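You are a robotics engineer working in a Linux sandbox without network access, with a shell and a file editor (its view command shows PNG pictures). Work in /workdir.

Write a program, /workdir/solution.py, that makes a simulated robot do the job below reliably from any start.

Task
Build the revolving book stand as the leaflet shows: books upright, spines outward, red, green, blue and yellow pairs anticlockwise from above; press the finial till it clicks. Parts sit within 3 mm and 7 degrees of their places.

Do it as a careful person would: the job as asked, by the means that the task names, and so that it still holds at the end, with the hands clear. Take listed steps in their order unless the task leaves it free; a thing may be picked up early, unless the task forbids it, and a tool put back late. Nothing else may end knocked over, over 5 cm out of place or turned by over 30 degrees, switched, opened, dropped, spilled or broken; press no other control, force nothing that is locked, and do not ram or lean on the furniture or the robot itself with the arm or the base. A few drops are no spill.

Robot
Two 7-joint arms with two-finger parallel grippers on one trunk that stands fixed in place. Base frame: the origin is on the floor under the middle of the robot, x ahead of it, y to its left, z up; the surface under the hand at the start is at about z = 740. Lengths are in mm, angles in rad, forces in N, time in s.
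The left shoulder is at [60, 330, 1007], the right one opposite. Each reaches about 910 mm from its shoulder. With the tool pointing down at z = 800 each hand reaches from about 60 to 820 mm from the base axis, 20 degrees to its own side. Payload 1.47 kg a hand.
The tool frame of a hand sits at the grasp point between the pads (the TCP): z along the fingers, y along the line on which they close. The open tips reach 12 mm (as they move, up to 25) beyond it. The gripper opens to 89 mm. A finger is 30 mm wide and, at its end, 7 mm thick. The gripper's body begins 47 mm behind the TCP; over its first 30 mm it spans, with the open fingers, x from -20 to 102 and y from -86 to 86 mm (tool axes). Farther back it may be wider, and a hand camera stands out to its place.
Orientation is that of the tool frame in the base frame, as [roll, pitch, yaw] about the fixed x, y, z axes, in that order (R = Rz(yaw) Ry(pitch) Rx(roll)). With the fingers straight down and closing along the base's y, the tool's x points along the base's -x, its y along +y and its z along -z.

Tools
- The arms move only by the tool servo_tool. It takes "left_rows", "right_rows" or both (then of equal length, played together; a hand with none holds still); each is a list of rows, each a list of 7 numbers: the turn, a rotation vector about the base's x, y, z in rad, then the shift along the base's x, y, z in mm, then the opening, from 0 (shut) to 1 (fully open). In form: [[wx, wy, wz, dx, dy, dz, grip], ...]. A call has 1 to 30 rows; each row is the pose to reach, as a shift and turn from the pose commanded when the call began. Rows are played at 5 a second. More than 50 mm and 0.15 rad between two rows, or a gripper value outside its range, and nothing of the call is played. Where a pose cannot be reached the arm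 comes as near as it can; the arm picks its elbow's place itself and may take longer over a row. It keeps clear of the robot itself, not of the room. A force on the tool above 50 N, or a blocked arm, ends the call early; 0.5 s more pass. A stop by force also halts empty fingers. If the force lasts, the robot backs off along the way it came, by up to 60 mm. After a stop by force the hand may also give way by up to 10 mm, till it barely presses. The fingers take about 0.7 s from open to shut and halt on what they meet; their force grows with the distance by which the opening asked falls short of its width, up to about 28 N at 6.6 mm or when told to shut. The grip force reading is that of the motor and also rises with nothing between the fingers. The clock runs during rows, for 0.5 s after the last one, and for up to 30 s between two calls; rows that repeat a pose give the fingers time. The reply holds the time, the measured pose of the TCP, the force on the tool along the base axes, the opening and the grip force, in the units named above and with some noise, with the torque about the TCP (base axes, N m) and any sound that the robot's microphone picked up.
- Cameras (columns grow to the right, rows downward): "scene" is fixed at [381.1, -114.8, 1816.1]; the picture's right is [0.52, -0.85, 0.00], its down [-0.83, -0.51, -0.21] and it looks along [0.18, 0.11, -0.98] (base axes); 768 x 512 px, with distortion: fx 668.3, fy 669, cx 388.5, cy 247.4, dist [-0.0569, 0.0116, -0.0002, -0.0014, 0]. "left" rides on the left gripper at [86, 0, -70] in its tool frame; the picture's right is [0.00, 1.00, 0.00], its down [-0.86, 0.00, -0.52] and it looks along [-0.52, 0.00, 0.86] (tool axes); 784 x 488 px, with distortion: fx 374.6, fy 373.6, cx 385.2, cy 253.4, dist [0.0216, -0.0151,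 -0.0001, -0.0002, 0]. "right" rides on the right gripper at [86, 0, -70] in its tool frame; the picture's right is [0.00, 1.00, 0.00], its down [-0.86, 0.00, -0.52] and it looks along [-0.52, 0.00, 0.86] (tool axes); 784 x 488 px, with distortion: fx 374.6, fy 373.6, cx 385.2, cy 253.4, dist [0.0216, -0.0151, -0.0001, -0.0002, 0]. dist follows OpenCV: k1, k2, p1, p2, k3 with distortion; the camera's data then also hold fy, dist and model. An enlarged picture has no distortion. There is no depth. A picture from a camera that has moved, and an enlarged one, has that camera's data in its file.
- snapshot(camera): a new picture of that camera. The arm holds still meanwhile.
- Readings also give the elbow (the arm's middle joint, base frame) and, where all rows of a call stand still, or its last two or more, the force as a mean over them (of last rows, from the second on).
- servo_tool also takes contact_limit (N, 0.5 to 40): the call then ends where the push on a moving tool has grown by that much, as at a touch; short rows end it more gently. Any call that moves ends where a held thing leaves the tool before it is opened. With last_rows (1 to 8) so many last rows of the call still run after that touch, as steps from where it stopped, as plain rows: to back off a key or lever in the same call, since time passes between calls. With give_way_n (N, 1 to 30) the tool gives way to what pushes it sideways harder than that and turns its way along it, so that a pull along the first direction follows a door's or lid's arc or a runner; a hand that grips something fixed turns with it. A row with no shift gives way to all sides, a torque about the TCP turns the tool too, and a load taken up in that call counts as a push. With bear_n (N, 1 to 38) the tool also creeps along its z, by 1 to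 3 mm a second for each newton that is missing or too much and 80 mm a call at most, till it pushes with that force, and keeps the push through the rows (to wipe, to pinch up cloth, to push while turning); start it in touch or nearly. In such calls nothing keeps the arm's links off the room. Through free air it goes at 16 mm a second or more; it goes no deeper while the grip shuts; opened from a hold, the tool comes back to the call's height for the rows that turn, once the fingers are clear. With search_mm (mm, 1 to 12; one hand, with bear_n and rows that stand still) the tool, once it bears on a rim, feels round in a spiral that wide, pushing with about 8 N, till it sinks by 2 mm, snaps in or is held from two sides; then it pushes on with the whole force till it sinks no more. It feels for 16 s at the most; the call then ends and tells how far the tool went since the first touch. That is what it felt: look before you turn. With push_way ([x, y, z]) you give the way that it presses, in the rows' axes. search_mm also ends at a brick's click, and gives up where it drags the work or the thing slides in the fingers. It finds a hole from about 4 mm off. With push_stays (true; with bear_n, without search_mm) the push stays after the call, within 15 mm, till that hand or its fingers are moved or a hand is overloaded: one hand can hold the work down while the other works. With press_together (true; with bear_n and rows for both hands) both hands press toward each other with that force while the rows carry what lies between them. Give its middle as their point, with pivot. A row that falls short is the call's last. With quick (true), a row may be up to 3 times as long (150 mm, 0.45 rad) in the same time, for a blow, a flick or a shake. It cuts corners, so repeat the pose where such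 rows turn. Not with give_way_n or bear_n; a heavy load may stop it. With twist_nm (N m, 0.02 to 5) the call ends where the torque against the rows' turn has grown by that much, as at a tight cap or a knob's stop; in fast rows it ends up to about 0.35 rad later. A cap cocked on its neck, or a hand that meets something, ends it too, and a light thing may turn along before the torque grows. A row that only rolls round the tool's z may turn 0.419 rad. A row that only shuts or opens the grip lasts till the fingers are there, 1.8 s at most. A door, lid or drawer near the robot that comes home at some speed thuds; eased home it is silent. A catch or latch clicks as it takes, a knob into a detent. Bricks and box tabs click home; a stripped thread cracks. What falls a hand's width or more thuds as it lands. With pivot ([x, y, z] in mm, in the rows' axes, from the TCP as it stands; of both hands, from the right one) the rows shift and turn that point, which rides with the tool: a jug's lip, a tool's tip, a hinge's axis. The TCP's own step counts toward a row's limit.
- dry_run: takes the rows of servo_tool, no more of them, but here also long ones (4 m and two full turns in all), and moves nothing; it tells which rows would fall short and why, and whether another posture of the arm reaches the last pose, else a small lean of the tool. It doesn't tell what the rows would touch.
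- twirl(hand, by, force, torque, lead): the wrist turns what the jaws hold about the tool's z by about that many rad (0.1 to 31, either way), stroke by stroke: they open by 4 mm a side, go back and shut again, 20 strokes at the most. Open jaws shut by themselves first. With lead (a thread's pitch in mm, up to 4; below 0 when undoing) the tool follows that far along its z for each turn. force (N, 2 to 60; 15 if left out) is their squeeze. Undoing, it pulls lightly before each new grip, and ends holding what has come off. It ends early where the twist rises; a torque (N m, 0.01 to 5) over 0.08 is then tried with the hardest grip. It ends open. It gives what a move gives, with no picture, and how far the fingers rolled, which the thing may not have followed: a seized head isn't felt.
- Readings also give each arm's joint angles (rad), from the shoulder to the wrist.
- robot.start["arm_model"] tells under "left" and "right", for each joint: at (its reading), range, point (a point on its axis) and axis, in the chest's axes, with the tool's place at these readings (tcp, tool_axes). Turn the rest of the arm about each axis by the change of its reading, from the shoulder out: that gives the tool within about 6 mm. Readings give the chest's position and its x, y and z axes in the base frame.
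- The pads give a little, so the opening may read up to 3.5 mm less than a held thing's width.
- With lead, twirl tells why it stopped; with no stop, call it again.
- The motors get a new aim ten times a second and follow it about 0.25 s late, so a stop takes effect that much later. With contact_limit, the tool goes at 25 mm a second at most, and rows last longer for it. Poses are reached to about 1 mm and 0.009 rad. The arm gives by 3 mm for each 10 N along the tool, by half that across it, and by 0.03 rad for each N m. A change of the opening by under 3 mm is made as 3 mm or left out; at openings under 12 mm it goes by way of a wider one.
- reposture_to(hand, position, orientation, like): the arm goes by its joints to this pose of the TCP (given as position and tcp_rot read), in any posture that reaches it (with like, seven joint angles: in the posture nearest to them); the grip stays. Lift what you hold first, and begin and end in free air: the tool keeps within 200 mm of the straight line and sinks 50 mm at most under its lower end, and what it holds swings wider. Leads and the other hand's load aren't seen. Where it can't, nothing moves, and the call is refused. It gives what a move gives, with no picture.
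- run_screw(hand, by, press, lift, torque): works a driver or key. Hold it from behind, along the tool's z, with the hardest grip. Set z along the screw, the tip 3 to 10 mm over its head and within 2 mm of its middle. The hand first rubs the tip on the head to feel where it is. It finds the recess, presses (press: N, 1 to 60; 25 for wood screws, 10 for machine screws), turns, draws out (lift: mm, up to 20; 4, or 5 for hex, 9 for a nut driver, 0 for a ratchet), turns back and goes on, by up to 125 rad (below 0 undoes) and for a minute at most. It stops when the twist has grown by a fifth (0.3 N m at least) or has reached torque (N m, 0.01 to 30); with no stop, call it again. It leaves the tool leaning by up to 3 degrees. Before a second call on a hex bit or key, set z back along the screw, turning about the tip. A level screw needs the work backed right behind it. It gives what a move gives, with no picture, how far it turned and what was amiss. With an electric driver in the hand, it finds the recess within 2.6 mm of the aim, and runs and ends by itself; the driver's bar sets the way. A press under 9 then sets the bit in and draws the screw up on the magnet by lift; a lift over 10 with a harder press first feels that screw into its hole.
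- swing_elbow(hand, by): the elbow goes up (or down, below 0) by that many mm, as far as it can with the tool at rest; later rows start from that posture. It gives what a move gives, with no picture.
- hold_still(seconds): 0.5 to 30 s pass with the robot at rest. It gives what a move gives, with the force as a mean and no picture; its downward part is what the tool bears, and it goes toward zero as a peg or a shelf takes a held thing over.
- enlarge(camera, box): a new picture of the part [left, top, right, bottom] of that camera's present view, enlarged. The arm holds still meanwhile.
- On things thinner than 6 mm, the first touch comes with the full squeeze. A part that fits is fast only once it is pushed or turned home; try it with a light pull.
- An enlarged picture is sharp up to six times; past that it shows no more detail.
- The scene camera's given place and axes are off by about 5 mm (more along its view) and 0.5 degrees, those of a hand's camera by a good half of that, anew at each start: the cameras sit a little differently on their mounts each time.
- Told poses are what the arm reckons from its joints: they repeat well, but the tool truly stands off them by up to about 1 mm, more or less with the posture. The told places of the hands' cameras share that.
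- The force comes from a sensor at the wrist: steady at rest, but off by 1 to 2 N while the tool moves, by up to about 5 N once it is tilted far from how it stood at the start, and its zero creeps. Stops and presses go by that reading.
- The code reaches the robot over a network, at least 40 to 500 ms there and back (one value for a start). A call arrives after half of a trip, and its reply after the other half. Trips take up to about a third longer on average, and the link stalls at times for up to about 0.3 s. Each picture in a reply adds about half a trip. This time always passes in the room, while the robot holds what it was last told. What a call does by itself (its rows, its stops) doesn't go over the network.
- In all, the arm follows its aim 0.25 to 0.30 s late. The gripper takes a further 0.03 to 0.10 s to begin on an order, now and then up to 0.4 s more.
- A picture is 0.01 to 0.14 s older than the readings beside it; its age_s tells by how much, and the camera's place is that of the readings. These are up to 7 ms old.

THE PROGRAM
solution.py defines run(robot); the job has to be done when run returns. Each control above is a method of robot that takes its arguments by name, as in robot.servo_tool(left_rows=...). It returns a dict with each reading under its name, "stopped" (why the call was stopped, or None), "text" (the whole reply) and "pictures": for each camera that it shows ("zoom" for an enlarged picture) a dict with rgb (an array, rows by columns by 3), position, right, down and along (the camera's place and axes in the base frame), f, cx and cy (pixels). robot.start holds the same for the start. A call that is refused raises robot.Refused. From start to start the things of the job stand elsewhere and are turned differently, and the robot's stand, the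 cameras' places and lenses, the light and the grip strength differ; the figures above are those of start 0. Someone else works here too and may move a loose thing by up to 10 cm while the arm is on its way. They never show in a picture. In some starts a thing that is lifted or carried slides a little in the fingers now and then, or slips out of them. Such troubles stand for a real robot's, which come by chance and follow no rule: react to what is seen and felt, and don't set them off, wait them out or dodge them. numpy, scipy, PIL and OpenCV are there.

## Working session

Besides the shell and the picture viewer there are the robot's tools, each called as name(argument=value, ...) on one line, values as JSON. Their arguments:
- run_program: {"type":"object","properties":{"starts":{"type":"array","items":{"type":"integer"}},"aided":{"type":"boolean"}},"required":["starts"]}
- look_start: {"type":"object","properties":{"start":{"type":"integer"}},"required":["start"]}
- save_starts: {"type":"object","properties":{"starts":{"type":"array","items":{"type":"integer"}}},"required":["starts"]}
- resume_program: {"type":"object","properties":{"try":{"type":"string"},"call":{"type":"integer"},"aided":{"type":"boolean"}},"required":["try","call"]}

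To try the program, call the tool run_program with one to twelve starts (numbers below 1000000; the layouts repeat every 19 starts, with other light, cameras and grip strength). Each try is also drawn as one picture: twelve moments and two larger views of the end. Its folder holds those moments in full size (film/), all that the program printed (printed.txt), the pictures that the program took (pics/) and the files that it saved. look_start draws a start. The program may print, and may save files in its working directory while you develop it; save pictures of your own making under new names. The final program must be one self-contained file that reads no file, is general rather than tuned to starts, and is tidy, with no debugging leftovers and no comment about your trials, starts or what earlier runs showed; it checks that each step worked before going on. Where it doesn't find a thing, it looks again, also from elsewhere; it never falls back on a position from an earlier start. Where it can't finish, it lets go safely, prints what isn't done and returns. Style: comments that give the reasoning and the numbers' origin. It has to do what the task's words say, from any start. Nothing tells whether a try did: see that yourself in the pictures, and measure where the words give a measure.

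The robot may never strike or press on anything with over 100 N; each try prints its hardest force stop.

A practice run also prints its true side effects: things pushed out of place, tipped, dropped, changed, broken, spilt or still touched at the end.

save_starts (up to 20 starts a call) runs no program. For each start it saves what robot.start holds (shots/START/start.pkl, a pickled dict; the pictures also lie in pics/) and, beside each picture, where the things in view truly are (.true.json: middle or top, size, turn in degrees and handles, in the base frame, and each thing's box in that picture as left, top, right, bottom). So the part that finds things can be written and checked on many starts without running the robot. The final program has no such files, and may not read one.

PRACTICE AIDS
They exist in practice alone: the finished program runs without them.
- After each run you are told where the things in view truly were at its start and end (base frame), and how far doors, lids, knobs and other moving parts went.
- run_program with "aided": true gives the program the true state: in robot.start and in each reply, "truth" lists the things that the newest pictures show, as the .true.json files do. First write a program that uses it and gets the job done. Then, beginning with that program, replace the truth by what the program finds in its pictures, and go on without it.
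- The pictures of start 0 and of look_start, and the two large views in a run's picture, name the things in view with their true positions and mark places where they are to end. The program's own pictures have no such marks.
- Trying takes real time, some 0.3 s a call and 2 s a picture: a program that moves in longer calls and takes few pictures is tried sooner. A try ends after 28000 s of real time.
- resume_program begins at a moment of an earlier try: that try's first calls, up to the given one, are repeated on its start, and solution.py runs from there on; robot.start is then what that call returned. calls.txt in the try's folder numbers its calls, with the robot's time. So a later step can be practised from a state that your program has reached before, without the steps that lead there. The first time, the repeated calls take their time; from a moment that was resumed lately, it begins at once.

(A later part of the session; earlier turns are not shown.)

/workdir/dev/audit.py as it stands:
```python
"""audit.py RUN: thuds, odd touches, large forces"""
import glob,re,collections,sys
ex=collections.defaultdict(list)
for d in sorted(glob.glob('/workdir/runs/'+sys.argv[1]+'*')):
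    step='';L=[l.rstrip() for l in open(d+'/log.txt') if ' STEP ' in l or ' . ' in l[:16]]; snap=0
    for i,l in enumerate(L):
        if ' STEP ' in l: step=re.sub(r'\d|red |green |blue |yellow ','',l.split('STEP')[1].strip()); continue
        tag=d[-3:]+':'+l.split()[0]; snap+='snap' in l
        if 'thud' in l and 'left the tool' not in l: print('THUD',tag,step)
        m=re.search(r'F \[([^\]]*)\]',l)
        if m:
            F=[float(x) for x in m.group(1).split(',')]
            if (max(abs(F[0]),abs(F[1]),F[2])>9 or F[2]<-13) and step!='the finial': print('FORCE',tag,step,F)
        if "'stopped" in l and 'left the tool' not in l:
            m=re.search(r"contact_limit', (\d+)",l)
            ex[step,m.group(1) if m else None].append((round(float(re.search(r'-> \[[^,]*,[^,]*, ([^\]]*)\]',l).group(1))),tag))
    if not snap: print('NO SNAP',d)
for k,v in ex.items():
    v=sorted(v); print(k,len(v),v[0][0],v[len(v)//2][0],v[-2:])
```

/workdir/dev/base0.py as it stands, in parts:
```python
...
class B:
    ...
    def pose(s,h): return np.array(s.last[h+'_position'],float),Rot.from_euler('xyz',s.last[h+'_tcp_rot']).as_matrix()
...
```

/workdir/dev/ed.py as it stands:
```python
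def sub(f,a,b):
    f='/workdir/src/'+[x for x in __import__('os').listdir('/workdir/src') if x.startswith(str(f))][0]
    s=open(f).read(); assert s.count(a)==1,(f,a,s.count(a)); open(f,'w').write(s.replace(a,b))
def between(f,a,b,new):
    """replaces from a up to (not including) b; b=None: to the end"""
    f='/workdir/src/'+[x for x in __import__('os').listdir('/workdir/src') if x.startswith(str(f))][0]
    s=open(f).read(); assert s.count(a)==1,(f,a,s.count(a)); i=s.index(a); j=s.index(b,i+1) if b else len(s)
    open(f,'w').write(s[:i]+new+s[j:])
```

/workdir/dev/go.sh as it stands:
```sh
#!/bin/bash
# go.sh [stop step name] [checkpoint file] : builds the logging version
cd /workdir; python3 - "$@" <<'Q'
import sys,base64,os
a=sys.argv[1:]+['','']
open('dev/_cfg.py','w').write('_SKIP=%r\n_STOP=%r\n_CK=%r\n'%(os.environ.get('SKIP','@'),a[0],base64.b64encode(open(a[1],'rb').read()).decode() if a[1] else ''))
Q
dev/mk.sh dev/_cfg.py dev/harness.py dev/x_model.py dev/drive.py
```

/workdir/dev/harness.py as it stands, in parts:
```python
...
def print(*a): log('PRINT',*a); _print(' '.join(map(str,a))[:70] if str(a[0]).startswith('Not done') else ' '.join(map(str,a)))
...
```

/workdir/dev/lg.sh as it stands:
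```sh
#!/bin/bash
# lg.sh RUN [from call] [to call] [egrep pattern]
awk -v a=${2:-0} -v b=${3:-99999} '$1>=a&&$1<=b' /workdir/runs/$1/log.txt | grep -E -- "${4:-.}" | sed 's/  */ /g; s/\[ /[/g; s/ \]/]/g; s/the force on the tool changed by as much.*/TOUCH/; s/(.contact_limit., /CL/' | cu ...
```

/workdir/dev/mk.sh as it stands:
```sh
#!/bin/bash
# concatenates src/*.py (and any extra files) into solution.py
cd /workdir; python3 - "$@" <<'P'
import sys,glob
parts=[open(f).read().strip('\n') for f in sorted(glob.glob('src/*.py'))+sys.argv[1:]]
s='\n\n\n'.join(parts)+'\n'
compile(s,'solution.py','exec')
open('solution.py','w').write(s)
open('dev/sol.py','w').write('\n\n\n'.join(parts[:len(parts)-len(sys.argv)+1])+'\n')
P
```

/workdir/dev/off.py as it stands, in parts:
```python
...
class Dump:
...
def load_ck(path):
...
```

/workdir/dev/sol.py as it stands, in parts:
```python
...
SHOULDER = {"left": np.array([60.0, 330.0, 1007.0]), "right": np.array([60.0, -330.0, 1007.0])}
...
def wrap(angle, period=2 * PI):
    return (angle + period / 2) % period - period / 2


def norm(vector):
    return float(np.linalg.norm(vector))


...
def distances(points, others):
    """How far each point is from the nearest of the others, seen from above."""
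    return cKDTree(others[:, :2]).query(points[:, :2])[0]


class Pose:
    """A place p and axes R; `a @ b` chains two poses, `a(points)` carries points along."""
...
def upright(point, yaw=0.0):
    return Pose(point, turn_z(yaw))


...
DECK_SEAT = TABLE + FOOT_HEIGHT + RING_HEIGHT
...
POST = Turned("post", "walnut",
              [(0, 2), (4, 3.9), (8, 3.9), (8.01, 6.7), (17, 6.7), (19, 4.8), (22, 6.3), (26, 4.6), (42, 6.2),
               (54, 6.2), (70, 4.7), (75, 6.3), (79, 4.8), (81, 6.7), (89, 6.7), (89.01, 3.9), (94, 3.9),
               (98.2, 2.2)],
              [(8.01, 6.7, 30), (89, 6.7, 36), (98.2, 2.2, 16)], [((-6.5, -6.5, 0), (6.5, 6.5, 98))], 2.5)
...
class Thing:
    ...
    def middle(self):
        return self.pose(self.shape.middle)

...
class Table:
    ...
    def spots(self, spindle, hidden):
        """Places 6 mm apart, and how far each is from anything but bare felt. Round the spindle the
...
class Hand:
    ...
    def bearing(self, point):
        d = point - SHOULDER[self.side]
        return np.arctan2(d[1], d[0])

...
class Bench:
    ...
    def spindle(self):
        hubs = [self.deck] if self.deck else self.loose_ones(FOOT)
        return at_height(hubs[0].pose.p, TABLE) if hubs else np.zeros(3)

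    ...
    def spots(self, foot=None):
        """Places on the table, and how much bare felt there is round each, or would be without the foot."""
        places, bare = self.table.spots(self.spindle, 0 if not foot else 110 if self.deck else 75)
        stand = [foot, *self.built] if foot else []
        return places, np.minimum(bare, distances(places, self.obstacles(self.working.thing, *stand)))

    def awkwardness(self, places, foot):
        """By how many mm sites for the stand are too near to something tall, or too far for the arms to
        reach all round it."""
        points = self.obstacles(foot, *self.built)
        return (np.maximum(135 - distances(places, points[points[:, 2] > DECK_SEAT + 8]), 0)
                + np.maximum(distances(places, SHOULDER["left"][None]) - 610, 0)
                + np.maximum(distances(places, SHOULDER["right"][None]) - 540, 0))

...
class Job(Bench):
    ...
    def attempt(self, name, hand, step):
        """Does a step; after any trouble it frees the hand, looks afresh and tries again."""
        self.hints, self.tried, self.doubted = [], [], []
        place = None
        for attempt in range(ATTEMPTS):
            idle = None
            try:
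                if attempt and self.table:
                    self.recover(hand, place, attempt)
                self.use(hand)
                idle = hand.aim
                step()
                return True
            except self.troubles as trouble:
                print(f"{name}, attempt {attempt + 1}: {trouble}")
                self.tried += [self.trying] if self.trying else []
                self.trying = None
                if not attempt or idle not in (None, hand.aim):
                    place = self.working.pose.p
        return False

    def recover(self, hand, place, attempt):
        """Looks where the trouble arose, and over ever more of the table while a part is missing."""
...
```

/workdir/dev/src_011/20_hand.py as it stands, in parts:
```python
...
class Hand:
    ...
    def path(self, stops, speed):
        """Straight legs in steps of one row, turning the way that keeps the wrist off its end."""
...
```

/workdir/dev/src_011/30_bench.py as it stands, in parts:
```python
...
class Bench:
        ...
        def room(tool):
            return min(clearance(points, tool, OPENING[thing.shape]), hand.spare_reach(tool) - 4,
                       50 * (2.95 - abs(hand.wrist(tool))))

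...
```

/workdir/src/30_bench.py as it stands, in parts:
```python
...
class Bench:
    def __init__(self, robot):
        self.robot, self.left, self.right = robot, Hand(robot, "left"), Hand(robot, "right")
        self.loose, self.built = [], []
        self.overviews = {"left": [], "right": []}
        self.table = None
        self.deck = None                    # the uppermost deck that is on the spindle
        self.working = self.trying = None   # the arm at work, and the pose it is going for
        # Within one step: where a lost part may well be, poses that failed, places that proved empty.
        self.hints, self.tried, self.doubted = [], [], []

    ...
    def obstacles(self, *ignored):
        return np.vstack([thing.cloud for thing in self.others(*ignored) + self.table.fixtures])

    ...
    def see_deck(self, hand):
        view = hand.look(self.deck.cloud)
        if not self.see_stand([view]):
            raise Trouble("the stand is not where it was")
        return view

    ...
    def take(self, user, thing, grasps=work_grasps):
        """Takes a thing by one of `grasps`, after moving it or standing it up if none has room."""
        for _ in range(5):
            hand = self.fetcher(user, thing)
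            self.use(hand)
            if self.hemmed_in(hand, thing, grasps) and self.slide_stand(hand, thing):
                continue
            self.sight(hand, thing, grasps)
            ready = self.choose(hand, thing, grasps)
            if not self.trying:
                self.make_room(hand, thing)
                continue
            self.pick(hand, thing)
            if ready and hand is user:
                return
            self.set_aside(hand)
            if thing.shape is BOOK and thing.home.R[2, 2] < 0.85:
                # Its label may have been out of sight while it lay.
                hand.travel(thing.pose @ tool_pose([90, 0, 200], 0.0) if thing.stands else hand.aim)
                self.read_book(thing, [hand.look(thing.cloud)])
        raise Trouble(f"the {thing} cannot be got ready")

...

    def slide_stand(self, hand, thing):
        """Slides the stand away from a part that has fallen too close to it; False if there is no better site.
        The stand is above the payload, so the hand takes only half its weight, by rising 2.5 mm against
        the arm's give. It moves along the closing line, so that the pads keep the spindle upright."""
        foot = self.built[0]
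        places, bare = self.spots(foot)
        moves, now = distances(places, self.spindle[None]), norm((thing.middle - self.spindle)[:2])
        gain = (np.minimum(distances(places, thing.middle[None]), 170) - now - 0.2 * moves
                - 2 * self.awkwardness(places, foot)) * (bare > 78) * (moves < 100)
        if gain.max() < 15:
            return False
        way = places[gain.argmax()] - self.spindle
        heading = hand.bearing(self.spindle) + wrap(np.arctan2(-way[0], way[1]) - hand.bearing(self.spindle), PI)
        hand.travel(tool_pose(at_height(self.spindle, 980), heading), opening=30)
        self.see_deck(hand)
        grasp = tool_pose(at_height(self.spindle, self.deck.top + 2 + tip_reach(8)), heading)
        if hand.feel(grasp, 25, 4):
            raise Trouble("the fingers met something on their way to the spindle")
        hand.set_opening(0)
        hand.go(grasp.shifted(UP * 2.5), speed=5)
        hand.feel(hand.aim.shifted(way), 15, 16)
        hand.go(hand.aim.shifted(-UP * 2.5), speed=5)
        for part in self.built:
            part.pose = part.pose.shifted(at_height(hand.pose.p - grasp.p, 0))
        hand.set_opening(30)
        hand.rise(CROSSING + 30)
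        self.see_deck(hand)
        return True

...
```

```bash
cd /workdir && cat src/25_grasp.py; grep -n "def load_ck" -A16 dev/off.py; grep -n "def spots" -A22 src/16_find.py
```

```text
# ---------------------------------------------------------------------------------------------
# Ways to take hold of things.
# ---------------------------------------------------------------------------------------------

# For a standing part: its width where it is gripped, the opening on the way there, and how high
# above its underside the fingertips end.
GRIPS = {FOOT: (8, 30, 105), RING: (36, 46, 1.2), LOWER_DECK: (31, 48, 70), PARTITION: (5, 17, 63),
         POST: (13, 28, 70), BOOK: (24, 33, 52), TOP_DECK: (36, 50, 9.5), FINIAL: (22, 31, 2)}
# The ribbed fingers do not fit between book and partition. So a book is held toward its spine,
# set down too far out (its middle still 6 mm inside the deck's edge) and then pushed in.
BOOK_GRIP, BOOK_OUT = 19.5, 24.0


class Grasp(Pose):
    """A pose of the tool round a thing. `cost` marks a second choice, and `set_tilt` is the tilt
    of the hand at which the thing can be set down again. The last `by_touch` mm of the way down
    are too tight to be planned. A grasp that is `askew` may hold the thing at more than its width."""

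    def __init__(self, tool, width, opening, cost=0.0, set_tilt=0.0, by_touch=0.0, askew=False):
        super().__init__(tool.p, tool.R)
        self.width, self.opening, self.cost = width, opening, cost
        self.set_tilt, self.by_touch, self.askew = set_tilt, by_touch, askew
        self.way = unit(UP - self.R[:, 1] * self.R[2, 1])    # out of the grasp, in the plane of the pads

    def find_way(self, points):
        """Whether the way out is free: 28 mm along it, then up. From under the edge of a deck it
        has to lead back along the fingers."""
        for way in (self.way, -self.R[:, 2]):
            if all(clearance(points, self.shifted(way * min(far, 28) + UP * max(far - 28, 0)), self.opening) > 0.5
                   for far in range(14, 150, 14)):
                self.way = way
                return True
        return False


def top_grasp(thing, heading, along=0.0, higher=0.0):
    """Fingers down along a standing thing; `heading` and `along` count from its own x."""
    width, opening, tips = GRIPS[thing.shape]
    return Grasp(thing.pose @ tool_pose([along, 0, tips + higher + tip_reach(width)], heading),
                 width, opening, cost=higher)


def plain_grasps(thing, higher=0.0):
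    ways = 24 if isinstance(thing.shape, Turned) else 4 if thing.shape in (LOWER_DECK, TOP_DECK) else 2
    return [top_grasp(thing, 2 * PI * k / ways, 0, higher) for k in range(ways) if thing.stands]


def book_grasps(book):
    return [top_grasp(book, heading, BOOK_GRIP, higher) for heading in (0, PI) for higher in (0, 8) if book.stands]


def post_grasps(post):
    """A post cannot be stood on the table, so one that has fallen goes into its hole with the hand
    tilted. It is held by its upper end, or the palm would come down on a partition."""
    if post.pose.R[2, 2] > 0.99:
        return plain_grasps(post) + plain_grasps(post, higher=11)    # the latter end above the books
    grasps, tip = any_grasps(post, 1) + any_grasps(post, -1), post.pose(UP * POST.size[2])
    # Of one that has keeled over in its hole, along a book and onto a partition, only the tip is
    # free. The fingers end 1.5 mm above the books, and their edges at that tip.
    level = DECK_SEAT + PLATE + BOOK.size[2] + 1.5
    if tip[2] > level + 2:
        heading = np.arctan2(*post.pose.R[1::-1, 2])
        place = at_height(tip - 15 * turn_z(heading)[:, 0], level + tip_reach(18))
        grasps += [Grasp(tool_pose(place, heading + half), 10.5, 24, cost=20, by_touch=14) for half in (0, PI)]
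    return grasps


def finial_grasps(finial):
    """A lying finial is taken by its base with the bulb toward the camera, so that swinging the
    camera up stands it upright. Starting 0.26 rad backward keeps the palm off the top deck, and
    the fingers' edges end only 5.5 mm under the finial."""
    if abs(finial.pose.R[2, 2] + FINIAL_DROOP) > 0.15:
        return plain_grasps(finial)
    level = finial.pose @ Pose([0, 0, 7], turn([0, -PI / 2 - FINIAL_DROOP, 0]))
    return [Grasp(level @ tool_pose([0, 0, 0], 0.0, -0.26) @ Pose([3, 0, -20.5]), *GRIPS[FINIAL][:2])]


def work_grasps(thing):
    """The grasps by which a part can be built in."""
    return {BOOK: book_grasps, POST: post_grasps, FINIAL: finial_grasps}.get(thing.shape, plain_grasps)(thing)


def ways_to_rest(thing):
    """Directions of a thing that may point up when it is put down, each with a cost."""
    if isinstance(thing.shape, Turned):
        lying = -np.eye(3)[0]
        return [(up, 0) for up in {RING: (UP, -UP), FINIAL: (UP, lying), POST: (lying,)}[thing.shape]]
    sideways = [(side * axis, 14) for axis in np.eye(3)[:2] for side in (1, -1)]
    return sideways + [(UP, 0), (-UP, 0 if thing.shape in SAME_UPSIDE_DOWN else 20)]


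def pinch_face(shape, axis):
    """Points 1.5 mm apart, midway between the pads, where a pinch along one of its axes holds a part."""
    face = shape.middle + grid(*[[0] if k == axis else np.linspace(-size, size, int(size / 0.75) + 1)
                                 for k, size in enumerate(shape.size / 2)])
    if isinstance(shape, Turned):
        radius = np.interp(face[:, 2], *shape.profile.T)
        face = face[(np.hypot(face[:, 0], face[:, 1]) < 2.5) & (radius > radius.max() - 0.6)]
    return face


def any_grasps(thing, end=0):
    """Ways to pinch a thing however it lies, such that it can be put down again; or to pinch one `end`
    of it (1 or -1), such that this can be turned upward. Near the table the hand can tilt from 0.87 rad
    camera down to 1.2 rad camera up, so a pinch at one tilt and a release at another make a quarter turn."""
    shape, grasps = thing.shape, plain_grasps(thing)
    if shape in BROAD:
        return grasps
    floor, cloud = thing.bottom + 1.2, thing.cloud
    pinches = list(enumerate(thing.pose.R.T))
    if isinstance(shape, Turned) and thing.stands:
        pinches = [(1, thing.pose.R @ turn_z(k * PI / 6)[:, 1]) for k in range(6)]
    for (axis, closing), side, tilt in itertools.product(pinches, (1, -1), (0, -0.45, 0.4, 0.75, 1.05)):
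        closing, width = side * closing, shape.size[axis]
        if width > 75 or abs(closing[2]) > 0.72:
            continue
        down = unit(closing * closing[2] - UP)
        across = np.cross(closing, down)
        R = np.c_[across, closing, down] @ turn([0, tilt, 0])
        ups = [(cost, thing.pose.R @ up) for up, cost in ([(end * UP, 0)] if end else ways_to_rest(thing))]
        ways = [(cost, np.arctan2(up @ R[:, 0], -up @ R[:, 2]), up) for cost, up in ups if abs(up @ closing) < 0.01]
        ways = [(cost + 2 * abs(then - 0.15), then, up) for cost, then, up in ways if -0.87 < then < 1.2]
        if not ways:
            continue
        cost, set_tilt, up = min(ways, key=lambda way: way[0])
        face = pinch_face(shape, axis)
        face = thing.pose(face[(face - shape.middle)[:, 2] * end > 30] if end else face)
        pads = box_corners(((-15, -width / 2 - 11, -38), (15, width / 2 + 11, 0))) @ R.T
        for along, depth in itertools.product((0, -6, 6, -12, 12, -20, 20), (7, 19, 31)):
            # The fingertips' lowest corner goes `depth` under the face's top, but not into the floor.
            tips = face.mean(0) + along * across + 15 * np.clip(2 * tilt, -1, 1) * R[:, 0]
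            tips = tips + down * ((face @ down).min() + depth - ((tips + pads) @ down).max())
            tips = tips + down / down[2] * max(floor - (tips + pads)[:, 2].min(), 0)
            x, _, z = ((face - tips) @ R).T
            held = face[(abs(x) < 15) & (z < 0) & (z > -38)]
            if len(held) >= 8 and ((tips + pads) @ up).min() > (cloud @ up).min() + 0.8:
                shaky = 25 / np.sqrt(len(held)) + 0.1 * norm(held.mean(0) - thing.middle) + 2 * abs(tilt)
                tool = Pose(tips - tip_reach(width) * R[:, 2], R)
                grasps.append(Grasp(tool, width, width + 9, cost + shaky, set_tilt))
    return grasps


def askew_grasps(thing, spindle):
    """Close by the stand the wide gripper fits only side on, however a round part lies there. Such a
    pinch turns the part or holds it askew, so it serves only to get it out into the open."""
    if thing.shape not in (POST, FINIAL) or thing.top > thing.bottom + 35 or norm(thing.middle - spindle) > 190:
        return []
    grasps, width, cloud = [], GRIPS[thing.shape][0], thing.cloud
    for along, heading, tilt, ahead in itertools.product((0, -32, 32) if thing.shape is POST else (-8, 7),
                                                         np.arange(24) * PI / 12, (-0.4, 0, 1.05), (0, -9, 9, 15)):
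        place = thing.middle + along * thing.pose.R[:, 2] + ahead * turn_z(heading)[:, 0]
        tips = tool_pose(at_height(place, thing.bottom + 1.2 + 15 * abs(np.sin(tilt))), heading, tilt)
        x, y, z = tips.inverse()(cloud).T
        between = abs(y[(abs(x) < 17) & (z < 2)])
        if len(between) > 8 and between.max() < 35:
            opening = 2 * between.max() + 9
            grasps.append(Grasp(tips @ Pose([0, 0, -tip_reach(width)]), width, opening,
                                0.2 * opening + 2 * abs(tilt) + 0.7 * abs(ahead), tilt, askew=True))
    return grasps
47:def load_ck(path):
48-    import types,io
49-    m=types.ModuleType('_ck'); sys.modules['_ck']=m
50-    for c in (Job,Hand,View,Pose,Thing,Grasp,Table): setattr(m,c.__name__,c)
51-    def vset(s,d):
52-        s.__dict__.update(d); s.rgb=cv2.imdecode(d['rgb'],1); s.smooth=cv2.GaussianBlur(s.rgb.astype(np.float32),(0,0),0.9); s.masks={}
53-    View.__setstate__=vset
54-    S={s.name:s for s in (FOOT,RING,LOWER_DECK,TOP_DECK,PARTITION,POST,FINIAL,BOOK,LEAFLET,*TRAYS)}
55-    class U(pickle.Unpickler):
56-        def persistent_load(s,i): return None if i=='robot' else S[i]
57-    return U(open(path,'rb')).load()[0]
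333:    def spots(self, spindle, hidden):
334-        """Places 6 mm apart, and how far each is from anything but bare felt. Round the spindle the
335-        stand hides felt, up to the radius `hidden`."""
336-        places = Plan.place(np.dstack(np.indices(Plan.SHAPE)))
337-        self.felt |= np.linalg.norm(places - spindle[:2], axis=2) < hidden
338-        bare = cv2.distanceTransform(np.pad(self.felt[1:-1, 1:-1], 1), cv2.DIST_L2, 5)[::4, ::4].ravel() * Plan.CELL
339-        return np.c_[places[::4, ::4].reshape(-1, 2), np.full(len(bare), TABLE)], bare
```

```bash
cd /workdir/dev && cat > t_slide.py <<'E'
from off import *
J=load_ck('/workdir/runs/061_start214/ck_362.pkl'); D=Dump('061_start214')
post=[t for t in J.loose if t.shape is POST and t.pose.p[1]>-300][0]
post.pose=Pose(*D.fits[353]['pose'])
foot=J.built[0]
places,bare=J.spots(foot)
moves,now=distances(places,J.spindle[None]),norm((post.middle-J.spindle)[:2])
aw=J.awkwardness(places,foot)
print(J.spindle,post.middle,now)
ok=(bare>78)&(moves<130)
for k in np.argsort(-(distances(places,post.middle[None])*ok))[:ok.sum()][::max(1,ok.sum()//25)]:
    print(places[k,:2],'bare %.0f move %.0f dist %.0f awk %.0f'%(bare[k],moves[k],distances(places[k:k+1],post.middle[None])[0],aw[k]))
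E
python3 t_slide.py; cat ../src/20_hand.py
```

```text
[ 453.28 -131.24  740.  ] [418.03 -60.8  749.2 ] 78.76797715919214
[ 580. -160.] bare 90 move 130 dist 190 awk 130
[ 580. -142.] bare 108 move 127 dist 181 awk 106
[ 574. -142.] bare 107 move 121 dist 176 awk 96
[ 562. -154.] bare 96 move 111 dist 172 awk 100
[ 574. -124.] bare 93 move 121 dist 168 awk 90
[ 550. -160.] bare 90 move 101 dist 165 awk 102
[ 550. -154.] bare 96 move 99 dist 162 awk 92
[ 550. -148.] bare 102 move 98 dist 158 awk 82
[ 562. -118.] bare 81 move 110 dist 155 awk 68
[ 526. -166.] bare 84 move 81 dist 151 awk 96
[ 526. -160.] bare 90 move 78 dist 147 awk 86
[ 514. -166.] bare 84 move 70 dist 142 awk 87
[ 508. -166.] bare 84 move 65 dist 138 awk 83
[ 520. -148.] bare 102 move 69 dist 134 awk 61
[ 532. -124.] bare 80 move 79 dist 130 awk 45
[ 520. -136.] bare 91 move 67 dist 127 awk 45
[ 484. -166.] bare 85 move 46 dist 124 awk 76
[ 478. -166.] bare 85 move 43 dist 121 awk 73
[ 508. -136.] bare 93 move 55 dist 117 awk 36
[ 484. -154.] bare 97 move 38 dist 114 awk 55
[ 430. -172.] bare 79 move 47 dist 112 awk 51
[ 448. -166.] bare 84 move 35 dist 109 awk 55
[ 472. -154.] bare 97 move 29 dist 108 awk 49
[ 502. -124.] bare 82 move 49 dist 105 awk 24
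[ 460. -154.] bare 92 move 24 dist 102 awk 42
[ 454. -154.] bare 89 move 23 dist 100 awk 38
[ 478. -136.] bare 90 move 25 dist 96 awk 21
[ 490. -118.] bare 78 move 39 dist 92 awk 11
[ 484. -118.] bare 80 move 33 dist 87 awk 7
# ---------------------------------------------------------------------------------------------
# One arm with its gripper and camera.
# ---------------------------------------------------------------------------------------------

# Fingertips and loads cross the table at this height, which clears the finished stand.
CROSSING = SPINDLE_TOP + 25


class Hand:
    """One arm, moved by whole poses in the base frame."""

    def __init__(self, robot, side):
        self.robot, self.side, self.sign = robot, side, 1 if side == "left" else -1
        self.mount = Pose()             # how the camera truly sits, in its told axes
        self.balance = np.ones(3)
        self.thing = self.held = None   # the load, and its pose in the tool frame
        self.grasp = self.trace = None  # how it was taken, and where its edges showed just then
        self.asked_opening = FULL_OPENING
        self.clicked = self.stuck = False
        self.read(robot.start)
        self.aim = self.pose            # rows count from the commanded pose, so it is tracked here
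        self.wide = View(robot.start["pictures"][side], self)
        self.from_camera = self.wide.told.inverse() @ self.pose

    def read(self, reply):
        def value(name):
            return reply[f"{self.side}_{name}"]
        self.reply = reply
        self.note(Pose(value("position"), Rotation.from_euler("xyz", value("tcp_rot")).as_matrix()))
        self.force, self.twist = np.array(value("ft_force"), float), value("moment")[2]
        self.opening = float(value("opening"))
        self.joints = np.array(value("joint angles"), float)
        self.clicked |= any(sound in str(reply.get("heard")) for sound in ("snap", "click"))

    def note(self, pose):
        self.pose = pose
        if self.thing:
            self.thing.pose = pose @ self.held

    def look(self, points=None):
        """A new view. The arm still settles by some 0.3 mm after a move, which the camera's place tells."""
        picture = self.picture(points)
        camera = camera_pose(picture)
        self.from_camera = self.from_camera.toward(camera.inverse() @ self.pose, 0.1)
        self.note(camera @ self.from_camera)
        return View(picture, self)

    def picture(self, points):
        """Enlarged round the given points, if there are any."""
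        if points is not None:
            pixels = self.wide.project((self.wide.tool @ self.pose.inverse())(points))
            size = np.array(self.wide.size, float)
            low, high = np.clip(pixels.min(0) - 25, 0, size), np.clip(pixels.max(0) + 25, 0, size)
            half = size / 2 * max(((high - low) / size).max(), 1 / 6)
            if half[0] < 0.45 * size[0]:
                middle = np.clip((low + high) / 2, half, size - half)
                box = np.r_[middle - half, middle + half].tolist()
                return self.robot.enlarge(camera=self.side, box=box)["pictures"]["zoom"]
        return self.robot.snapshot(camera=self.side)["pictures"][self.side]

    def bearing(self, point):
        d = point - SHOULDER[self.side]
        return np.arctan2(d[1], d[0])

    def beside(self, tool, by):
        """The pose shifted along its closing line, to the side nearer the shoulder."""
        return tool.shifted(tool.R[:, 1] * np.copysign(by, tool.R[:, 1] @ (SHOULDER[self.side] - tool.p)))

    def spare_reach(self, tool):
        """By the arm's model the wrist lies 247 mm behind the TCP and 76 mm toward the shoulder,
        and at most 649 mm from it."""
        along, way = tool.R[:, 2], tool.p - 247 * tool.R[:, 2] - SHOULDER[self.side]
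        return 649 - np.hypot(way @ along, norm(np.cross(way, along)) - 76)

    def within_reach(self, tool):
        for _ in range(3):
            tool = tool.shifted(turn_z(self.bearing(tool.p))[:, 0] * min(self.spare_reach(tool) - 6, 0))
        return tool

    def wrist(self, tool=None):
        """The last joint's angle, anticlockwise from above, now or foreseen for a pose. It is zero
        with the camera facing away from the forearm and ends at 3.05 rad either way."""
        now = self.joints[6] * self.sign
        if tool is None:
            return now
        return wrap(now + tool.yaw - self.aim.yaw - self.bearing(tool.p) + self.bearing(self.aim.p))

    def strain(self, tool):
        """How awkward a pose is. The wrist bends with ease only to point the tool away from the arm."""
        ahead, aside, _ = tool.R[:, 2] @ turn_z(self.bearing(tool.p))
        return abs(self.wrist(tool)) + 3 * abs(aside) + 6 * max(-ahead, 0)

    def room(self, points, tool, opening):
        """The least margin of a pose, up to 15 mm: to these points, the table, and the arm's limits."""
        return min(15, clearance(points, tool, opening), lowest(tool, BODY_BOXES) - TRAY,
                   self.spare_reach(tool) - 4, 50 * (2.95 - abs(self.wrist(tool))))

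    def rows(self, poses):
        """Poses as rows, whose turns run on smoothly past half a revolution."""
        rows, by = [], np.zeros(3)
        for pose in poses:
            short = turn_vector(pose.R @ self.aim.R.T)
            by = short if norm(short - by) < PI else short - 2 * PI * unit(short)
            rows.append(np.r_[by.round(3), (pose.p - self.aim.p).round(1), self.asked_opening / FULL_OPENING])
        return np.array(rows)

    def reaches(self, tool):
        """On the way to a tilted pose the wrist may pass straight and swing to its end, so the robot is asked."""
        if tool.R[2, 2] < -0.95:
            return True
        start = self.lifted(self.aim)
        rows = self.rows([start, *self.leg(start, self.lifted(tool), 220)[::-3][::-1], tool])
        return "fall short" not in self.robot.dry_run(**{f"{self.side}_rows": rows.tolist()})["text"]

    def best_of(self, rated, margin):
        """The best of some rated poses, or one up to `margin` worse if only that is in reach."""
        rated = sorted(rated, key=lambda pair: -pair[0])[:20]
        return next((tool for worth, tool in rated if worth > rated[0][0] - margin and self.reaches(tool)), rated[0][1])

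    def play(self, poses, **options):
        """Plays poses as rows; True if a touch or a force stopped them."""
        while poses:
            rows, poses, start = self.rows(poses[:20]), poses[20:], self.aim
            self.read(self.robot.servo_tool(**{f"{self.side}_rows": rows.tolist()}, **options))
            by, shift, stopped = rows[-1, :3], rows[-1, 3:6], self.reply["stopped"] or ""
            if self.thing and (self.opening < self.grasp.width / 2 or "left the tool" in stopped):
                thing, self.thing, self.aim = self.thing, None, self.pose
                raise Trouble(f"the {thing} slipped out of the fingers")
            if stopped and "contact_limit" not in options:
                self.aim = self.pose
            else:
                # After a touch the commanded pose lies on the line, as far along as the tool got.
                share = (self.pose.p - start.p) @ shift / (shift @ shift + 1e-9) if stopped else 1
                self.aim = Pose(start.p + share * shift, turn(np.clip(share, 0, 1) * by) @ start.R)
            if stopped:
                return True
        return False

    def leg(self, start, stop, speed, via=()):
        """A way in steps of one row, turning in the sense that keeps the wrist off its end."""
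        by = self.wrist(stop) - self.wrist(start) + self.bearing(stop.p) - self.bearing(start.p)
        lean = turn_vector(turn_z(-by) @ stop.R @ start.R.T)
        corners = np.vstack([start.p, *via, stop.p])
        run = np.r_[0, np.linalg.norm(np.diff(corners, axis=0), axis=1).cumsum()]
        count = int(max(run[-1] / (speed / 5), np.hypot(by, norm(lean)) / 0.14)) + 1
        return [self.within_reach(Pose([np.interp(share * run[-1], run, axis) for axis in corners.T],
                                       turn_z(share * by) @ turn(share * lean) @ start.R))
                for share in np.arange(1, count + 1) / count]

    def go(self, stop, via=(), speed=220.0, opening=None):
        """Moves through free air, by way of the points `via`. If the arm falls short it is off
        the planned way, so it feels its way over the rest."""
        if opening is not None:
            self.asked_opening = opening
        poses, force = self.leg(self.aim, stop, speed, via), self.force
        for care in ({}, {"contact_limit": 8}):
            if self.play(poses + poses[-1:], **care):
                raise Trouble(f"the {self.side} arm was stopped: {self.reply['stopped']}")
            if norm(self.pose.p - self.aim.p) < 5 and self.pose.angle_to(self.aim) < 0.04:
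                # Readings scatter round the commanded pose, so leaning on them keeps the reckoning true.
                self.aim = self.aim.toward(self.pose, 0.15)
                return
            self.aim = self.pose
            if norm(self.force) > norm(force) + 8:
                raise Trouble(f"the {self.side} arm met something")
            self.ease()
            poses = self.leg(self.aim, stop, speed / 2)
        self.stuck = True
        raise OutOfReach(f"the {self.side} arm fell short of its aim")

    def feel(self, tool, speed, limit):
        """Moves until the push has grown by `limit`; True if it did."""
        return self.play(self.leg(self.aim, tool, speed), contact_limit=limit)

    def set_opening(self, opening):
        self.asked_opening = min(opening, FULL_OPENING)
        self.play([self.aim])

    def lifted(self, tool, level=CROSSING):
        """The pose raised till fingers, camera and load are above a level."""
        low = lowest(tool, finger_boxes(18) + BODY_BOXES)
        if self.thing:
            low = min(low, self.thing.at(tool @ self.held).bottom)
        return tool.shifted(UP * max(level - low, 0))

    def rise(self, level=CROSSING):
        if self.lifted(self.aim, level).p[2] > self.aim.p[2] + 1:
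            self.go(self.lifted(self.aim, level))

    def travel(self, tool, opening=None, level=CROSSING):
        """Up, across and down."""
        self.rise(level)
        upper, fore, bend = self.joints[[2, 4, 5]]
        if self.stuck or abs(fore) > 2.4 or (not self.thing and (abs(upper) > PI / 2 or bend < 0)):
            self.untangle()
        self.ease()
        self.go(self.lifted(tool, level), opening=opening)
        self.ease()
        if tool.p[2] < self.aim.p[2] - 1:
            self.go(tool)

    def untangle(self):
        """An arm that has turned over, or whose wrist is bent backward, soon meets a joint's end.
        Near the shoulder every posture is in reach, and there is room to change it."""
        self.rise()
        near = tool_pose(SHOULDER[self.side] + 300 * turn_z(self.bearing(self.aim.p))[:, 0], heading_of(self.aim))
        near, self.stuck = self.lifted(near, CROSSING + 50), False
        self.play(self.leg(self.aim, near, 200))
        self.aim = self.pose
        self.raise_elbow()
        self.straighten(near)

    def ease(self):
        """The elbow creeps sideways, most of all in tilted work, till some joint meets its end.
        The roll of the upper arm and of the forearm, zero with the elbow upright, tell of that."""
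        upper, fore = abs(self.joints[[2, 4]])
        if (upper > 0.6 or fore > 0.3) and upper < PI / 2:
            self.raise_elbow()

    def raise_elbow(self):
        with suppress(self.robot.Refused):
            self.read(self.robot.swing_elbow(hand=self.side, by=150))

    def straighten(self, tool):
        """Goes by the joints to a pose, with the elbow upright over the arm."""
        bearing = self.bearing(tool.p)
        like = np.array([-self.sign * bearing, -0.2, 0, 2, 0, 1.3, self.sign * wrap(heading_of(tool) - bearing)])
        try:
            self.read(self.robot.reposture_to(hand=self.side, position=tool.p.tolist(), like=like.tolist(),
                                              orientation=Rotation.from_matrix(tool.R).as_euler("xyz").tolist()))
            self.aim = self.pose if self.reply["stopped"] else tool
        except self.robot.Refused:
            # With a load the robot finds no such way. Rows roll the forearm only while the wrist is bent.
            self.follow(np.r_[like[:4], np.clip(self.joints[4], -2.8, 2.8), 0.7, 0])
            self.follow(like)
            self.go(tool)

    def follow(self, joints):
        """Plays as rows the way that the tool takes, by the arm's model, as the joints go to these angles."""
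        model, poses = self.robot.start["arm_model"][self.side], []
        for angles in np.linspace(self.joints, joints, int(abs(joints - self.joints).sum() / 0.08) + 2):
            pose = Pose(model["tcp"], np.transpose(model["tool_axes"]))
            for point, axis, by in reversed(list(zip(model["point"], model["axis"], angles - model["at"]))):
                pose = Pose(point, turn(by * np.array(axis))) @ Pose(point).inverse() @ pose
            poses.append(pose.shifted(self.reply["chest position"]))
        self.play(poses)
        self.aim = self.pose

    def hold(self, pose):
        """Notes that the load is now at this pose."""
        self.thing.pose, self.held = pose, self.pose.inverse() @ pose

    def slid(self, by):
        """Where the load would be after sliding by about so many mm. It sinks, and if it hangs to
        one side it swings down too; friction holds it as if at 19 mm from the pads' middle."""
        down = -self.pose.R[2] * (1, 0, 1)
        swing = np.cross(self.held(self.thing.shape.middle) - PADS, down) * (0, 1, 0) / 19 ** 2
        return nudged(self.pose, np.r_[down, swing] * by / (1 + 50 * norm(swing)), PADS) @ self.held

    def holding_at(self, goal):
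        """The tool's pose that puts the load at `goal`."""
        return goal @ self.held.inverse()

    def settle(self, goal, within=0.6):
        """Brings the load's underside to `goal`. The joints move in steps worth up to 1 mm, while
        the readings are good to 0.1 mm, so the aim is nudged till a step falls near enough."""
        self.go(self.holding_at(goal), speed=120)
        for _ in range(4):
            miss = at_height(goal.p - self.thing.pose.p, 0)
            if norm(miss) < within:
                break
            self.play([self.aim.shifted(0.5 * miss)])

    def lower(self, z, limit=4.0):
        """Lowers the load till it rests, which should be at the height `z`. Stops come 0.3 s late,
        so the first and last millimetres, where a touch is likely, go slowly."""
        for stop, speed, push in ((max(self.thing.pose.p[2] - 9, z + 4), 7, limit), (z + 4, 25, 2 * limit),
                                  (z - 4, 7, limit)):
            way = self.thing.pose.p[2] - stop
            if way > 1 and self.feel(self.aim.shifted(-UP * way), speed, push):
                break

    def draw_out(self, way, idle_force, idle_twist):
        """Lifts the load in short steps. Twisted by half a degree, a part binds in its rack and would
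        take the tray along, so the hand yields whenever it bears 2 N more than the part's weight."""
        start, thing = self.aim, self.thing
        for _ in range(14):
            pull, risen = self.force - idle_force, (self.aim.p - start.p) @ way
            if -pull[2] > WEIGHTS.get(thing.shape, 0.5) + 2:
                self.go(Pose(self.aim.p - min(risen, 5) * way + at_height(0.2 * pull, 0),
                             turn_z(0.004 * np.sign(self.twist - idle_twist)) @ self.aim.R))
            elif risen < 22:
                self.go(self.aim.shifted(way * (4 + risen)), speed=60)
            else:
                return
        self.feel(start, 15, WEIGHTS.get(thing.shape, 0.5) + 12)
        self.release()
        raise Trouble(f"the {thing} is stuck")

    def release(self, opening=None):
        self.thing = None
        self.set_opening(opening or self.grasp.opening)
```

```bash
cd /workdir && cat > /tmp/e.py <<'E'
import sys; sys.path.insert(0,'/workdir/dev')
from ed import *
between('30','    def slide_stand(self, hand, thing):','        heading = hand.bearing(self.spindle) + wrap(','''    def sites(self, hand):
        """Places to which a hand can slide the stand: the foot stays on bare felt, and the deck's corners,
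        103 mm out, clear all that is tall."""
        places, bare = self.spots(self.built[0])
        points = self.obstacles(*self.built)
        return places[(bare > 76) & (distances(places, points[points[:, 2] > DECK_SEAT]) > 108)
                      & (distances(places, self.spindle[None]) < 100)
                      & (distances(places, SHOULDER[hand.side][None]) < 660)]

    def give_way(self, hand, thing):
        """Slides the stand away from a part that has fallen too close to it; False if it cannot."""
        places = np.vstack([self.spindle, self.sites(hand)])
        apart, awkward = distances(places, thing.middle[None]), self.awkwardness(places, self.built[0])
        gain = np.minimum(apart, 170) - 0.2 * distances(places, places[:1]) - 0.4 * awkward
        best = np.argmax(gain + 999 * (apart > apart[0] + 20))
        if best:
            if self.site is None and awkward[best] > awkward[0] + 10:
                self.site = self.spindle
            self.slide_stand(hand, places[best])
        return best > 0

    def slide_back(self, hand):
        """Returns a stand that had to give way toward its site, as far as there is room."""
        places = np.vstack([self.spindle, self.sites(hand)])
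        apart = distances(places, self.site[None])
        if apart.min() < apart[0] - 10:
            self.slide_stand(hand, places[apart.argmin()])
        if apart.min() < 15:
            self.site = None

    def slide_stand(self, hand, place):
        """The stand is above the payload, so the hand takes only half its weight, by rising 2.5 mm against
        the arm's give. It moves along the closing line, so that the pads keep the spindle upright."""
        way = place - self.spindle
''')
sub('30','''        self.see_deck(hand)
        return True

    def fetcher''','''        self.see_deck(hand)

    def fetcher''')
sub('30','self.slide_stand(hand, thing):','self.give_way(hand, thing):')
sub('30','''        self.working = self.trying = None ''','''        self.site = None                    # where the stand was, while it is out of a fallen part's way
        self.working = self.trying = None ''')
sub('40','''                    self.recover(hand, place, attempt)
''','''                    self.recover(hand, place, attempt)
                elif self.site is not None:
                    self.slide_back(self.working)
''')
E
cat dev/ed.py; python3 /tmp/e.py; grep -n "def slide_stand" -A24 src/30_bench.py; grep -n "DECK_SEAT" src/1*.py | head -3; cat dev/drive.py
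```

```text
def sub(f,a,b):
    f='/workdir/src/'+[x for x in __import__('os').listdir('/workdir/src') if x.startswith(str(f))][0]
    s=open(f).read(); assert s.count(a)==1,(f,a,s.count(a)); open(f,'w').write(s.replace(a,b))
def between(f,a,b,new):
    """replaces from a up to (not including) b; b=None: to the end"""
    f='/workdir/src/'+[x for x in __import__('os').listdir('/workdir/src') if x.startswith(str(f))][0]
    s=open(f).read(); assert s.count(a)==1,(f,a,s.count(a)); i=s.index(a); j=s.index(b,i+1) if b else len(s)
    open(f,'w').write(s[:i]+new+s[j:])
490:    def slide_stand(self, hand, place):
491-        """The stand is above the payload, so the hand takes only half its weight, by rising 2.5 mm against
492-        the arm's give. It moves along the closing line, so that the pads keep the spindle upright."""
493-        way = place - self.spindle
494-        heading = hand.bearing(self.spindle) + wrap(np.arctan2(-way[0], way[1]) - hand.bearing(self.spindle), PI)
495-        hand.travel(tool_pose(at_height(self.spindle, 980), heading), opening=30)
496-        self.see_deck(hand)
497-        grasp = tool_pose(at_height(self.spindle, self.deck.top + 2 + tip_reach(8)), heading)
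498-        if hand.feel(grasp, 25, 4):
499-            raise Trouble("the fingers met something on their way to the spindle")
500-        hand.set_opening(0)
501-        hand.go(grasp.shifted(UP * 2.5), speed=5)
502-        hand.feel(hand.aim.shifted(way), 15, 16)
503-        hand.go(hand.aim.shifted(-UP * 2.5), speed=5)
504-        for part in self.built:
505-            part.pose = part.pose.shifted(at_height(hand.pose.p - grasp.p, 0))
506-        hand.set_opening(30)
507-        hand.rise(CROSSING + 30)
508-        self.see_deck(hand)
509-
510-    def fetcher(self, user, thing):
511-        """The other arm brings over what lies at the end of this one's reach, if only it can."""
512-        nearer = self.left if thing.middle[1] > 0 else self.right
513-        if nearer is not user and norm((thing.middle - SHOULDER[user.side])[:2]) > 600:
514-            points, kinds = self.obstacles(thing), (any_grasps(thing), askew_grasps(thing, self.spindle))
src/12_shapes.py:9:DECK_SEAT = TABLE + FOOT_HEIGHT + RING_HEIGHT
src/12_shapes.py:10:TOP_SEAT = DECK_SEAT + PLATE + STOREY
src/16_find.py:105:    return find_deck(plan, PLATE, [TRAY - 3, DECK_SEAT], [corner_holes, slots])
import re as _re, io as _io, zlib as _zl
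_SH={s.name:s for s in (FOOT,RING,LOWER_DECK,TOP_DECK,PARTITION,POST,FINIAL,BOOK,LEAFLET,*TRAYS)}
class _P(_pk.Pickler):
    def persistent_id(s,o):
        if isinstance(o,Shape): return o.name
        if isinstance(o,_Spy): return 'robot'
def _vget(s):
    d=dict(s.__dict__); d.pop('smooth'); d.pop('masks',None); d['rgb']=cv2.imencode('.jpg',s.rgb,[1,95])[1]; return d
def _vset(s,d):
    s.__dict__.update(d); s.rgb=cv2.imdecode(d['rgb'],1); s.smooth=cv2.GaussianBlur(s.rgb.astype(np.float32),(0,0),0.9); s.masks={}
View.__getstate__=_vget; View.__setstate__=_vset
import sys as _sys, types as _ty
_m=_ty.ModuleType('_ck'); _sys.modules['_ck']=_m
for _c in (Job,Hand,View,Pose,Thing,Grasp,Table): _c.__module__='_ck'; setattr(_m,_c.__name__,_c)
def _wrap(cls,name,show):
    f=getattr(cls,name)
    def g(s,*a,**k):
        r=f(s,*a,**k); log(name.upper(),*show(s,r,*a)); return r
    setattr(cls,name,g)
_wrap(Bench,'restock',lambda s,r,*a:['missing',[(k.name,c) for k,c in s.missing() if k in a[2]],len(s.table.fixtures),'; '.join('%s %s %.0f%s'%(t,t.pose.p.round(),np.degrees(t.pose.yaw),'' if t.stands else ' up %s'%t.pose.R[2]) for t in s.loose[::-1] if t.shape in a[2])])
_pick=Bench.pick
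def _pick2(s,h,t):
    g=s.trying
    log('PICK',t,ps(t.pose),'up',t.pose.R[2],'bottom',float(t.bottom),*(['grasp',ps(g),'w',float(g.width),'room',float(h.room(s.obstacles(t),g,g.opening)),'cost',float(g.cost),'set',float(g.set_tilt)] if g else []))
    return _pick(s,h,t)
Bench.pick=_pick2
_wrap(Job,'see_finial',lambda s,r,*a:[float(r)])
_wrap(Bench,'calibrate_on',lambda s,r,h,d:[h.mount.p,np.degrees(turn_vector(h.mount.R))])
_sl=Bench.see_load
def _sl2(s,h):
    was=h.held
    try: _sl(s,h)
    finally: log('SEE_LOAD',h.thing,'n',len(h.trace.edges),'moved',h.held.p-was.p,np.degrees(turn_vector(h.held.R@was.R.T)))
Bench.see_load=_sl2
_wrap(Hand,'lower',lambda s,r,*a:[s.thing,r,s.thing.pose.p,float(a[0])])
_wrap(Hand,'settle',lambda s,r,*a:[ps(a[0].inverse()@s.thing.pose)])
_wrap(Job,'see_book',lambda s,r,*a:[ps(r)])
_att=Job.attempt
def _attempt(s,name,hand,step):
    if name==_STOP: raise SystemExit
    if _re.search(_SKIP,name): return True
    log('STEP',name)
    tr=s.__dict__.pop('troubles')
    b=_io.BytesIO(); _P(b).dump((s,name,_N[0])); open('ck_%d.pkl'%_N[0],'wb').write(b.getvalue())
    s.troubles=tr
    return _att(s,name,hand,step)
Job.attempt=_attempt
def run(robot):
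    robot=_Spy(robot)
    if _CK:
        class U(_pk.Unpickler):
            def persistent_load(s,i): return robot if i=='robot' else _SH[i]
        import base64
        job,first,_N[0]=U(_io.BytesIO(base64.b64decode(_CK))).load()
        job.troubles=Trouble,robot.Refused,ValueError,IndexError,cv2.error
    else: job,first=Job(robot),None
    try:
        steps=list(job.steps()); k=[n for n,_,_ in steps].index(first) if first else 0
        if hasattr(job,'work'): job.work(steps[k:])
        else:
            for st in steps[k:]: job.attempt(*st)
    except SystemExit: pass
    except Trouble as t: print(t)
    except Exception: print(_tb.format_exc()[-700:])
    _dump([job.left,job.right])
_cal=calibrate
def calibrate(*a):
    r=_cal(*a); log('MISFIT',r[1]); return r
Hand.stuck=False
```

```bash
cd /workdir && cat > /tmp/e.py <<'E'
import sys; sys.path.insert(0,'/workdir/dev')
from ed import *
sub('30','np.argmax(gain + 999 * (apart > apart[0] + 20))','np.argmax(np.where(apart > apart[0] + 20, gain, -np.inf))')
E
python3 /tmp/e.py; echo "Bench.site=None" >> dev/drive.py; dev/go.sh "red book 2" runs/061_start214/ck_362.pkl
for s in 210 211 212 217 219; do echo == $s; W=170 dev/lg.sh 061_start$s 0 9999 'PRINT|REFUSED'; done
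```

```text
== 210
246 462 PRINT partition 4, attempt 1: no partition is in sight
572 990 PRINT blue book 1, attempt 1: the blue book slipped out of the fingers
845 1501 PRINT the finial, attempt 1: the finial slipped out of the fingers
== 211
259 392 PRINT partition 4, attempt 1: the partition slipped out of the fingers
422 592 PRINT post 3, attempt 1: the post does not sit in its place
587 814 PRINT green book 1, attempt 1: the green book does not go down onto the deck
928 1315 PRINT the finial, attempt 1: the finial slipped out of the fingers
== 212
74 160 PRINT the foot, attempt 1: the foot is not where it was seen
650 1048 PRINT blue book 1, attempt 1: the blue book met something on its way down
684 1109 PRINT blue book 1, attempt 2: the blue book slipped out of the fingers
754 1234 PRINT blue book 2, attempt 1: the blue book slipped out of the fingers
== 217
797 1078 PRINT the top deck, attempt 1: the top deck slipped out of the fingers
== 219
224 358 PRINT partition 3, attempt 1: the partition slipped out of the fingers
282 443 PRINT partition 3, attempt 2: the partition slipped out of the fingers
```

resume_program(try="061_start214", call=362)

```text
start 214: the program ran to its end; ended at 902 s after 261 calls; force stops 0; side effects: none; picture: runs/062_start214/film.png
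truly, at the start (base frame, mm): weighted foot middle [555.0, -121.0, 818.0], turned -94.0 degrees; bearing ring middle [578.0, 79.0, 752.0], turned -179.0 degrees; lower deck middle [568.0, 193.0, 795.0], turned -90.0 degrees; top deck middle [402.0, 193.0, 759.0], turned -90.0 degrees; partition middle [355.0, 45.0, 792.0], turned -90.0 degrees; turned post middle [380.0, -291.0, 799.0], turned -90.0 degrees; miniature book middle [555.0, -346.0, 783.0], turned -87.0 degrees; miniature book middle [437.0, -528.0, 775.0], turned -6.0 degrees; partition middle [397.0, 45.0, 792.0], turned -90.0 degrees; turned post middle [380.0, -347.0, 799.0], turned -90.0 degrees; miniature book middle [438.0, -284.0, 783.0], turned 106.0 degrees; miniature book middle [510.0, -531.0, 775.0], turned -97.0 degrees; partition middle [439.0, 45.0, 792.0], turned -90.0 degrees; turned post middle [380.0, -403.0, 799.0], turned -90.0 degrees; miniature book middle [418.0, -401.0, 783.0], turned 171.0 degrees; miniature book middle [555.0, -288.0, 783.0], turned -92.0 degrees
truly, at the end (base frame, mm): weighted foot middle [453.0, -131.0, 818.0], turned -96.0 degrees; bearing ring middle [453.0, -130.0, 762.0], turned -179.0 degrees; lower deck middle [454.0, -131.0, 813.0], turned -90.0 degrees; top deck middle [401.0, 193.0, 759.0], turned -90.0 degrees; partition middle [410.0, -117.0, 815.0], turned 0.0 degrees; turned post middle [390.0, -196.0, 821.0], turned -180.0 degrees; miniature book middle [555.0, -346.0, 783.0], turned -87.0 degrees; miniature book middle [409.0, -139.0, 816.0], turned -90.0 degrees; partition middle [467.0, -87.0, 816.0], turned 90.0 degrees; turned post middle [518.0, -65.0, 822.0], turned -66.0 degrees; miniature book middle [438.0, -284.0, 783.0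], turned 106.0 degrees; miniature book middle [510.0, -531.0, 775.0], turned -97.0 degrees; partition middle [498.0, -144.0, 816.0], turned 1.0 degrees; turned post middle [520.0, -195.0, 822.0], turned -113.0 degrees; miniature book middle [418.0, -401.0, 783.0], turned 171.0 degrees; miniature book middle [555.0, -288.0, 783.0], turned -92.0 degrees
post 3, attempt 1: the post slipped out of the fingers
post 4, attempt 1: the post slipped out of the fingers
post 4, attempt 2: the right arm fell short of its aim
```

```bash
cd /workdir && W=190 dev/lg.sh 062_start214 384 999 'STEP|PICK|PRINT|RESTOCK|REFUSED|LOWER|CL16|SEE_BOOK'; python3 dev/audit.py 062 | grep -v "^("
```

```text
385 547 RESTOCK missing [] 3 post [336. -57. 744.] 62 up [-0.96 0. 0.26]; post [381. -459. 751.] 0; yellow book [463. -346. 748.] -179; red book [555. -346. 748.] -177; red book [437. -528. 
390 563 PICK post [380.68 -458.74 750.02] yaw 0.00 lean [-0.6 -0.1] up [0.01 0. 1.] bottom 750.00 grasp [379.68 -458.9 844.96] yaw 15.00 lean [0.6 0.1] w 13.00 room 15.00 cost 0.00 set 0.00
410 592 LOWER post None [389.43 -66.19 771.42] 772.79
415 596 STEP post 4
430 606 PICK post [336.64 -56.27 744.21] yaw 62.50 lean [26.33 58.45] up [-0.96 -0. 0.28] bottom 740.00 grasp [370.75 9.27 780.1] yaw -117.50 lean [-11.59 -22.69] w 13.40 room 1.77 cost 12.4
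444 627 PRINT post 4, attempt 1: the post slipped out of the fingers
452 640 RESTOCK missing [] 3 post [379. 47. 754.] -87 up [-1. -0. 0.08]; yellow book [463. -346. 748.] -179; red book [555. -346. 748.] -177; red book [437. -528. 741.] -95; yellow book [542
458 662 PICK post [379.5 45.36 754.22] yaw -86.82 lean [3.17 -85.37] up [-1. -0. 0.06] bottom 748.00 grasp [381.82 3.48 778.98] yaw -86.82 lean [-0. -0.] w 13.40 room 6.06 cost 5.07 set 0.06
474 694 LOWER post None [425.33 -658.96 746.24] 746.60
490 705 PICK post [425.6 -658.69 746.7] yaw 149.75 lean [-59.75 30.25] up [-1. 0. -0.] bottom 740.00 grasp [347.39 -613.09 769.86] yaw 149.75 lean [36.07 -20.08] w 13.40 room 15.00 cost 13.4
515 743 PRINT post 4, attempt 2: the right arm fell short of its aim
527 768 LOWER post None [425.51 -658.29 746.45] 746.70
543 796 RESTOCK missing [] 3 post [426. -658. 746.] 150 up [-1. 0. 0.]; yellow book [463. -346. 748.] -179; red book [555. -346. 748.] -177; red book [437. -528. 741.] -95; yellow book [542.
554 805 PICK post [425.34 -658.15 746.7] yaw 150.03 lean [-60.03 29.97] up [-1. -0. -0.] bottom 740.00 grasp [346.91 -612.92 769.86] yaw 150.03 lean [36.19 -19.91] w 13.40 room 15.00 cost 13
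578 841 LOWER post None [390.66 -194.89 772.48] 772.57
583 847 STEP red book 1
590 856 PICK red book [437.17 -527.86 740.] yaw -95.59 lean [0. 0.] up [0. -0. 1.] bottom 740.00 grasp [435.27 -547.26 816.92] yaw 84.41 lean [-0. -0.] w 24.00 room 15.00 cost 0.00 set 0.00
611 886 LOWER red book None [387.25 -138.97 780.05] 780.60
617 891 SEE_BOOK [21.89 0.05 -0.01] yaw 0.26 lean [0.39 0.02]
623 902 SEE_BOOK [-0.07 0.04 -0.09] yaw -0.31 lean [0.3 0.08]
NO SNAP /workdir/runs/062_start214
```

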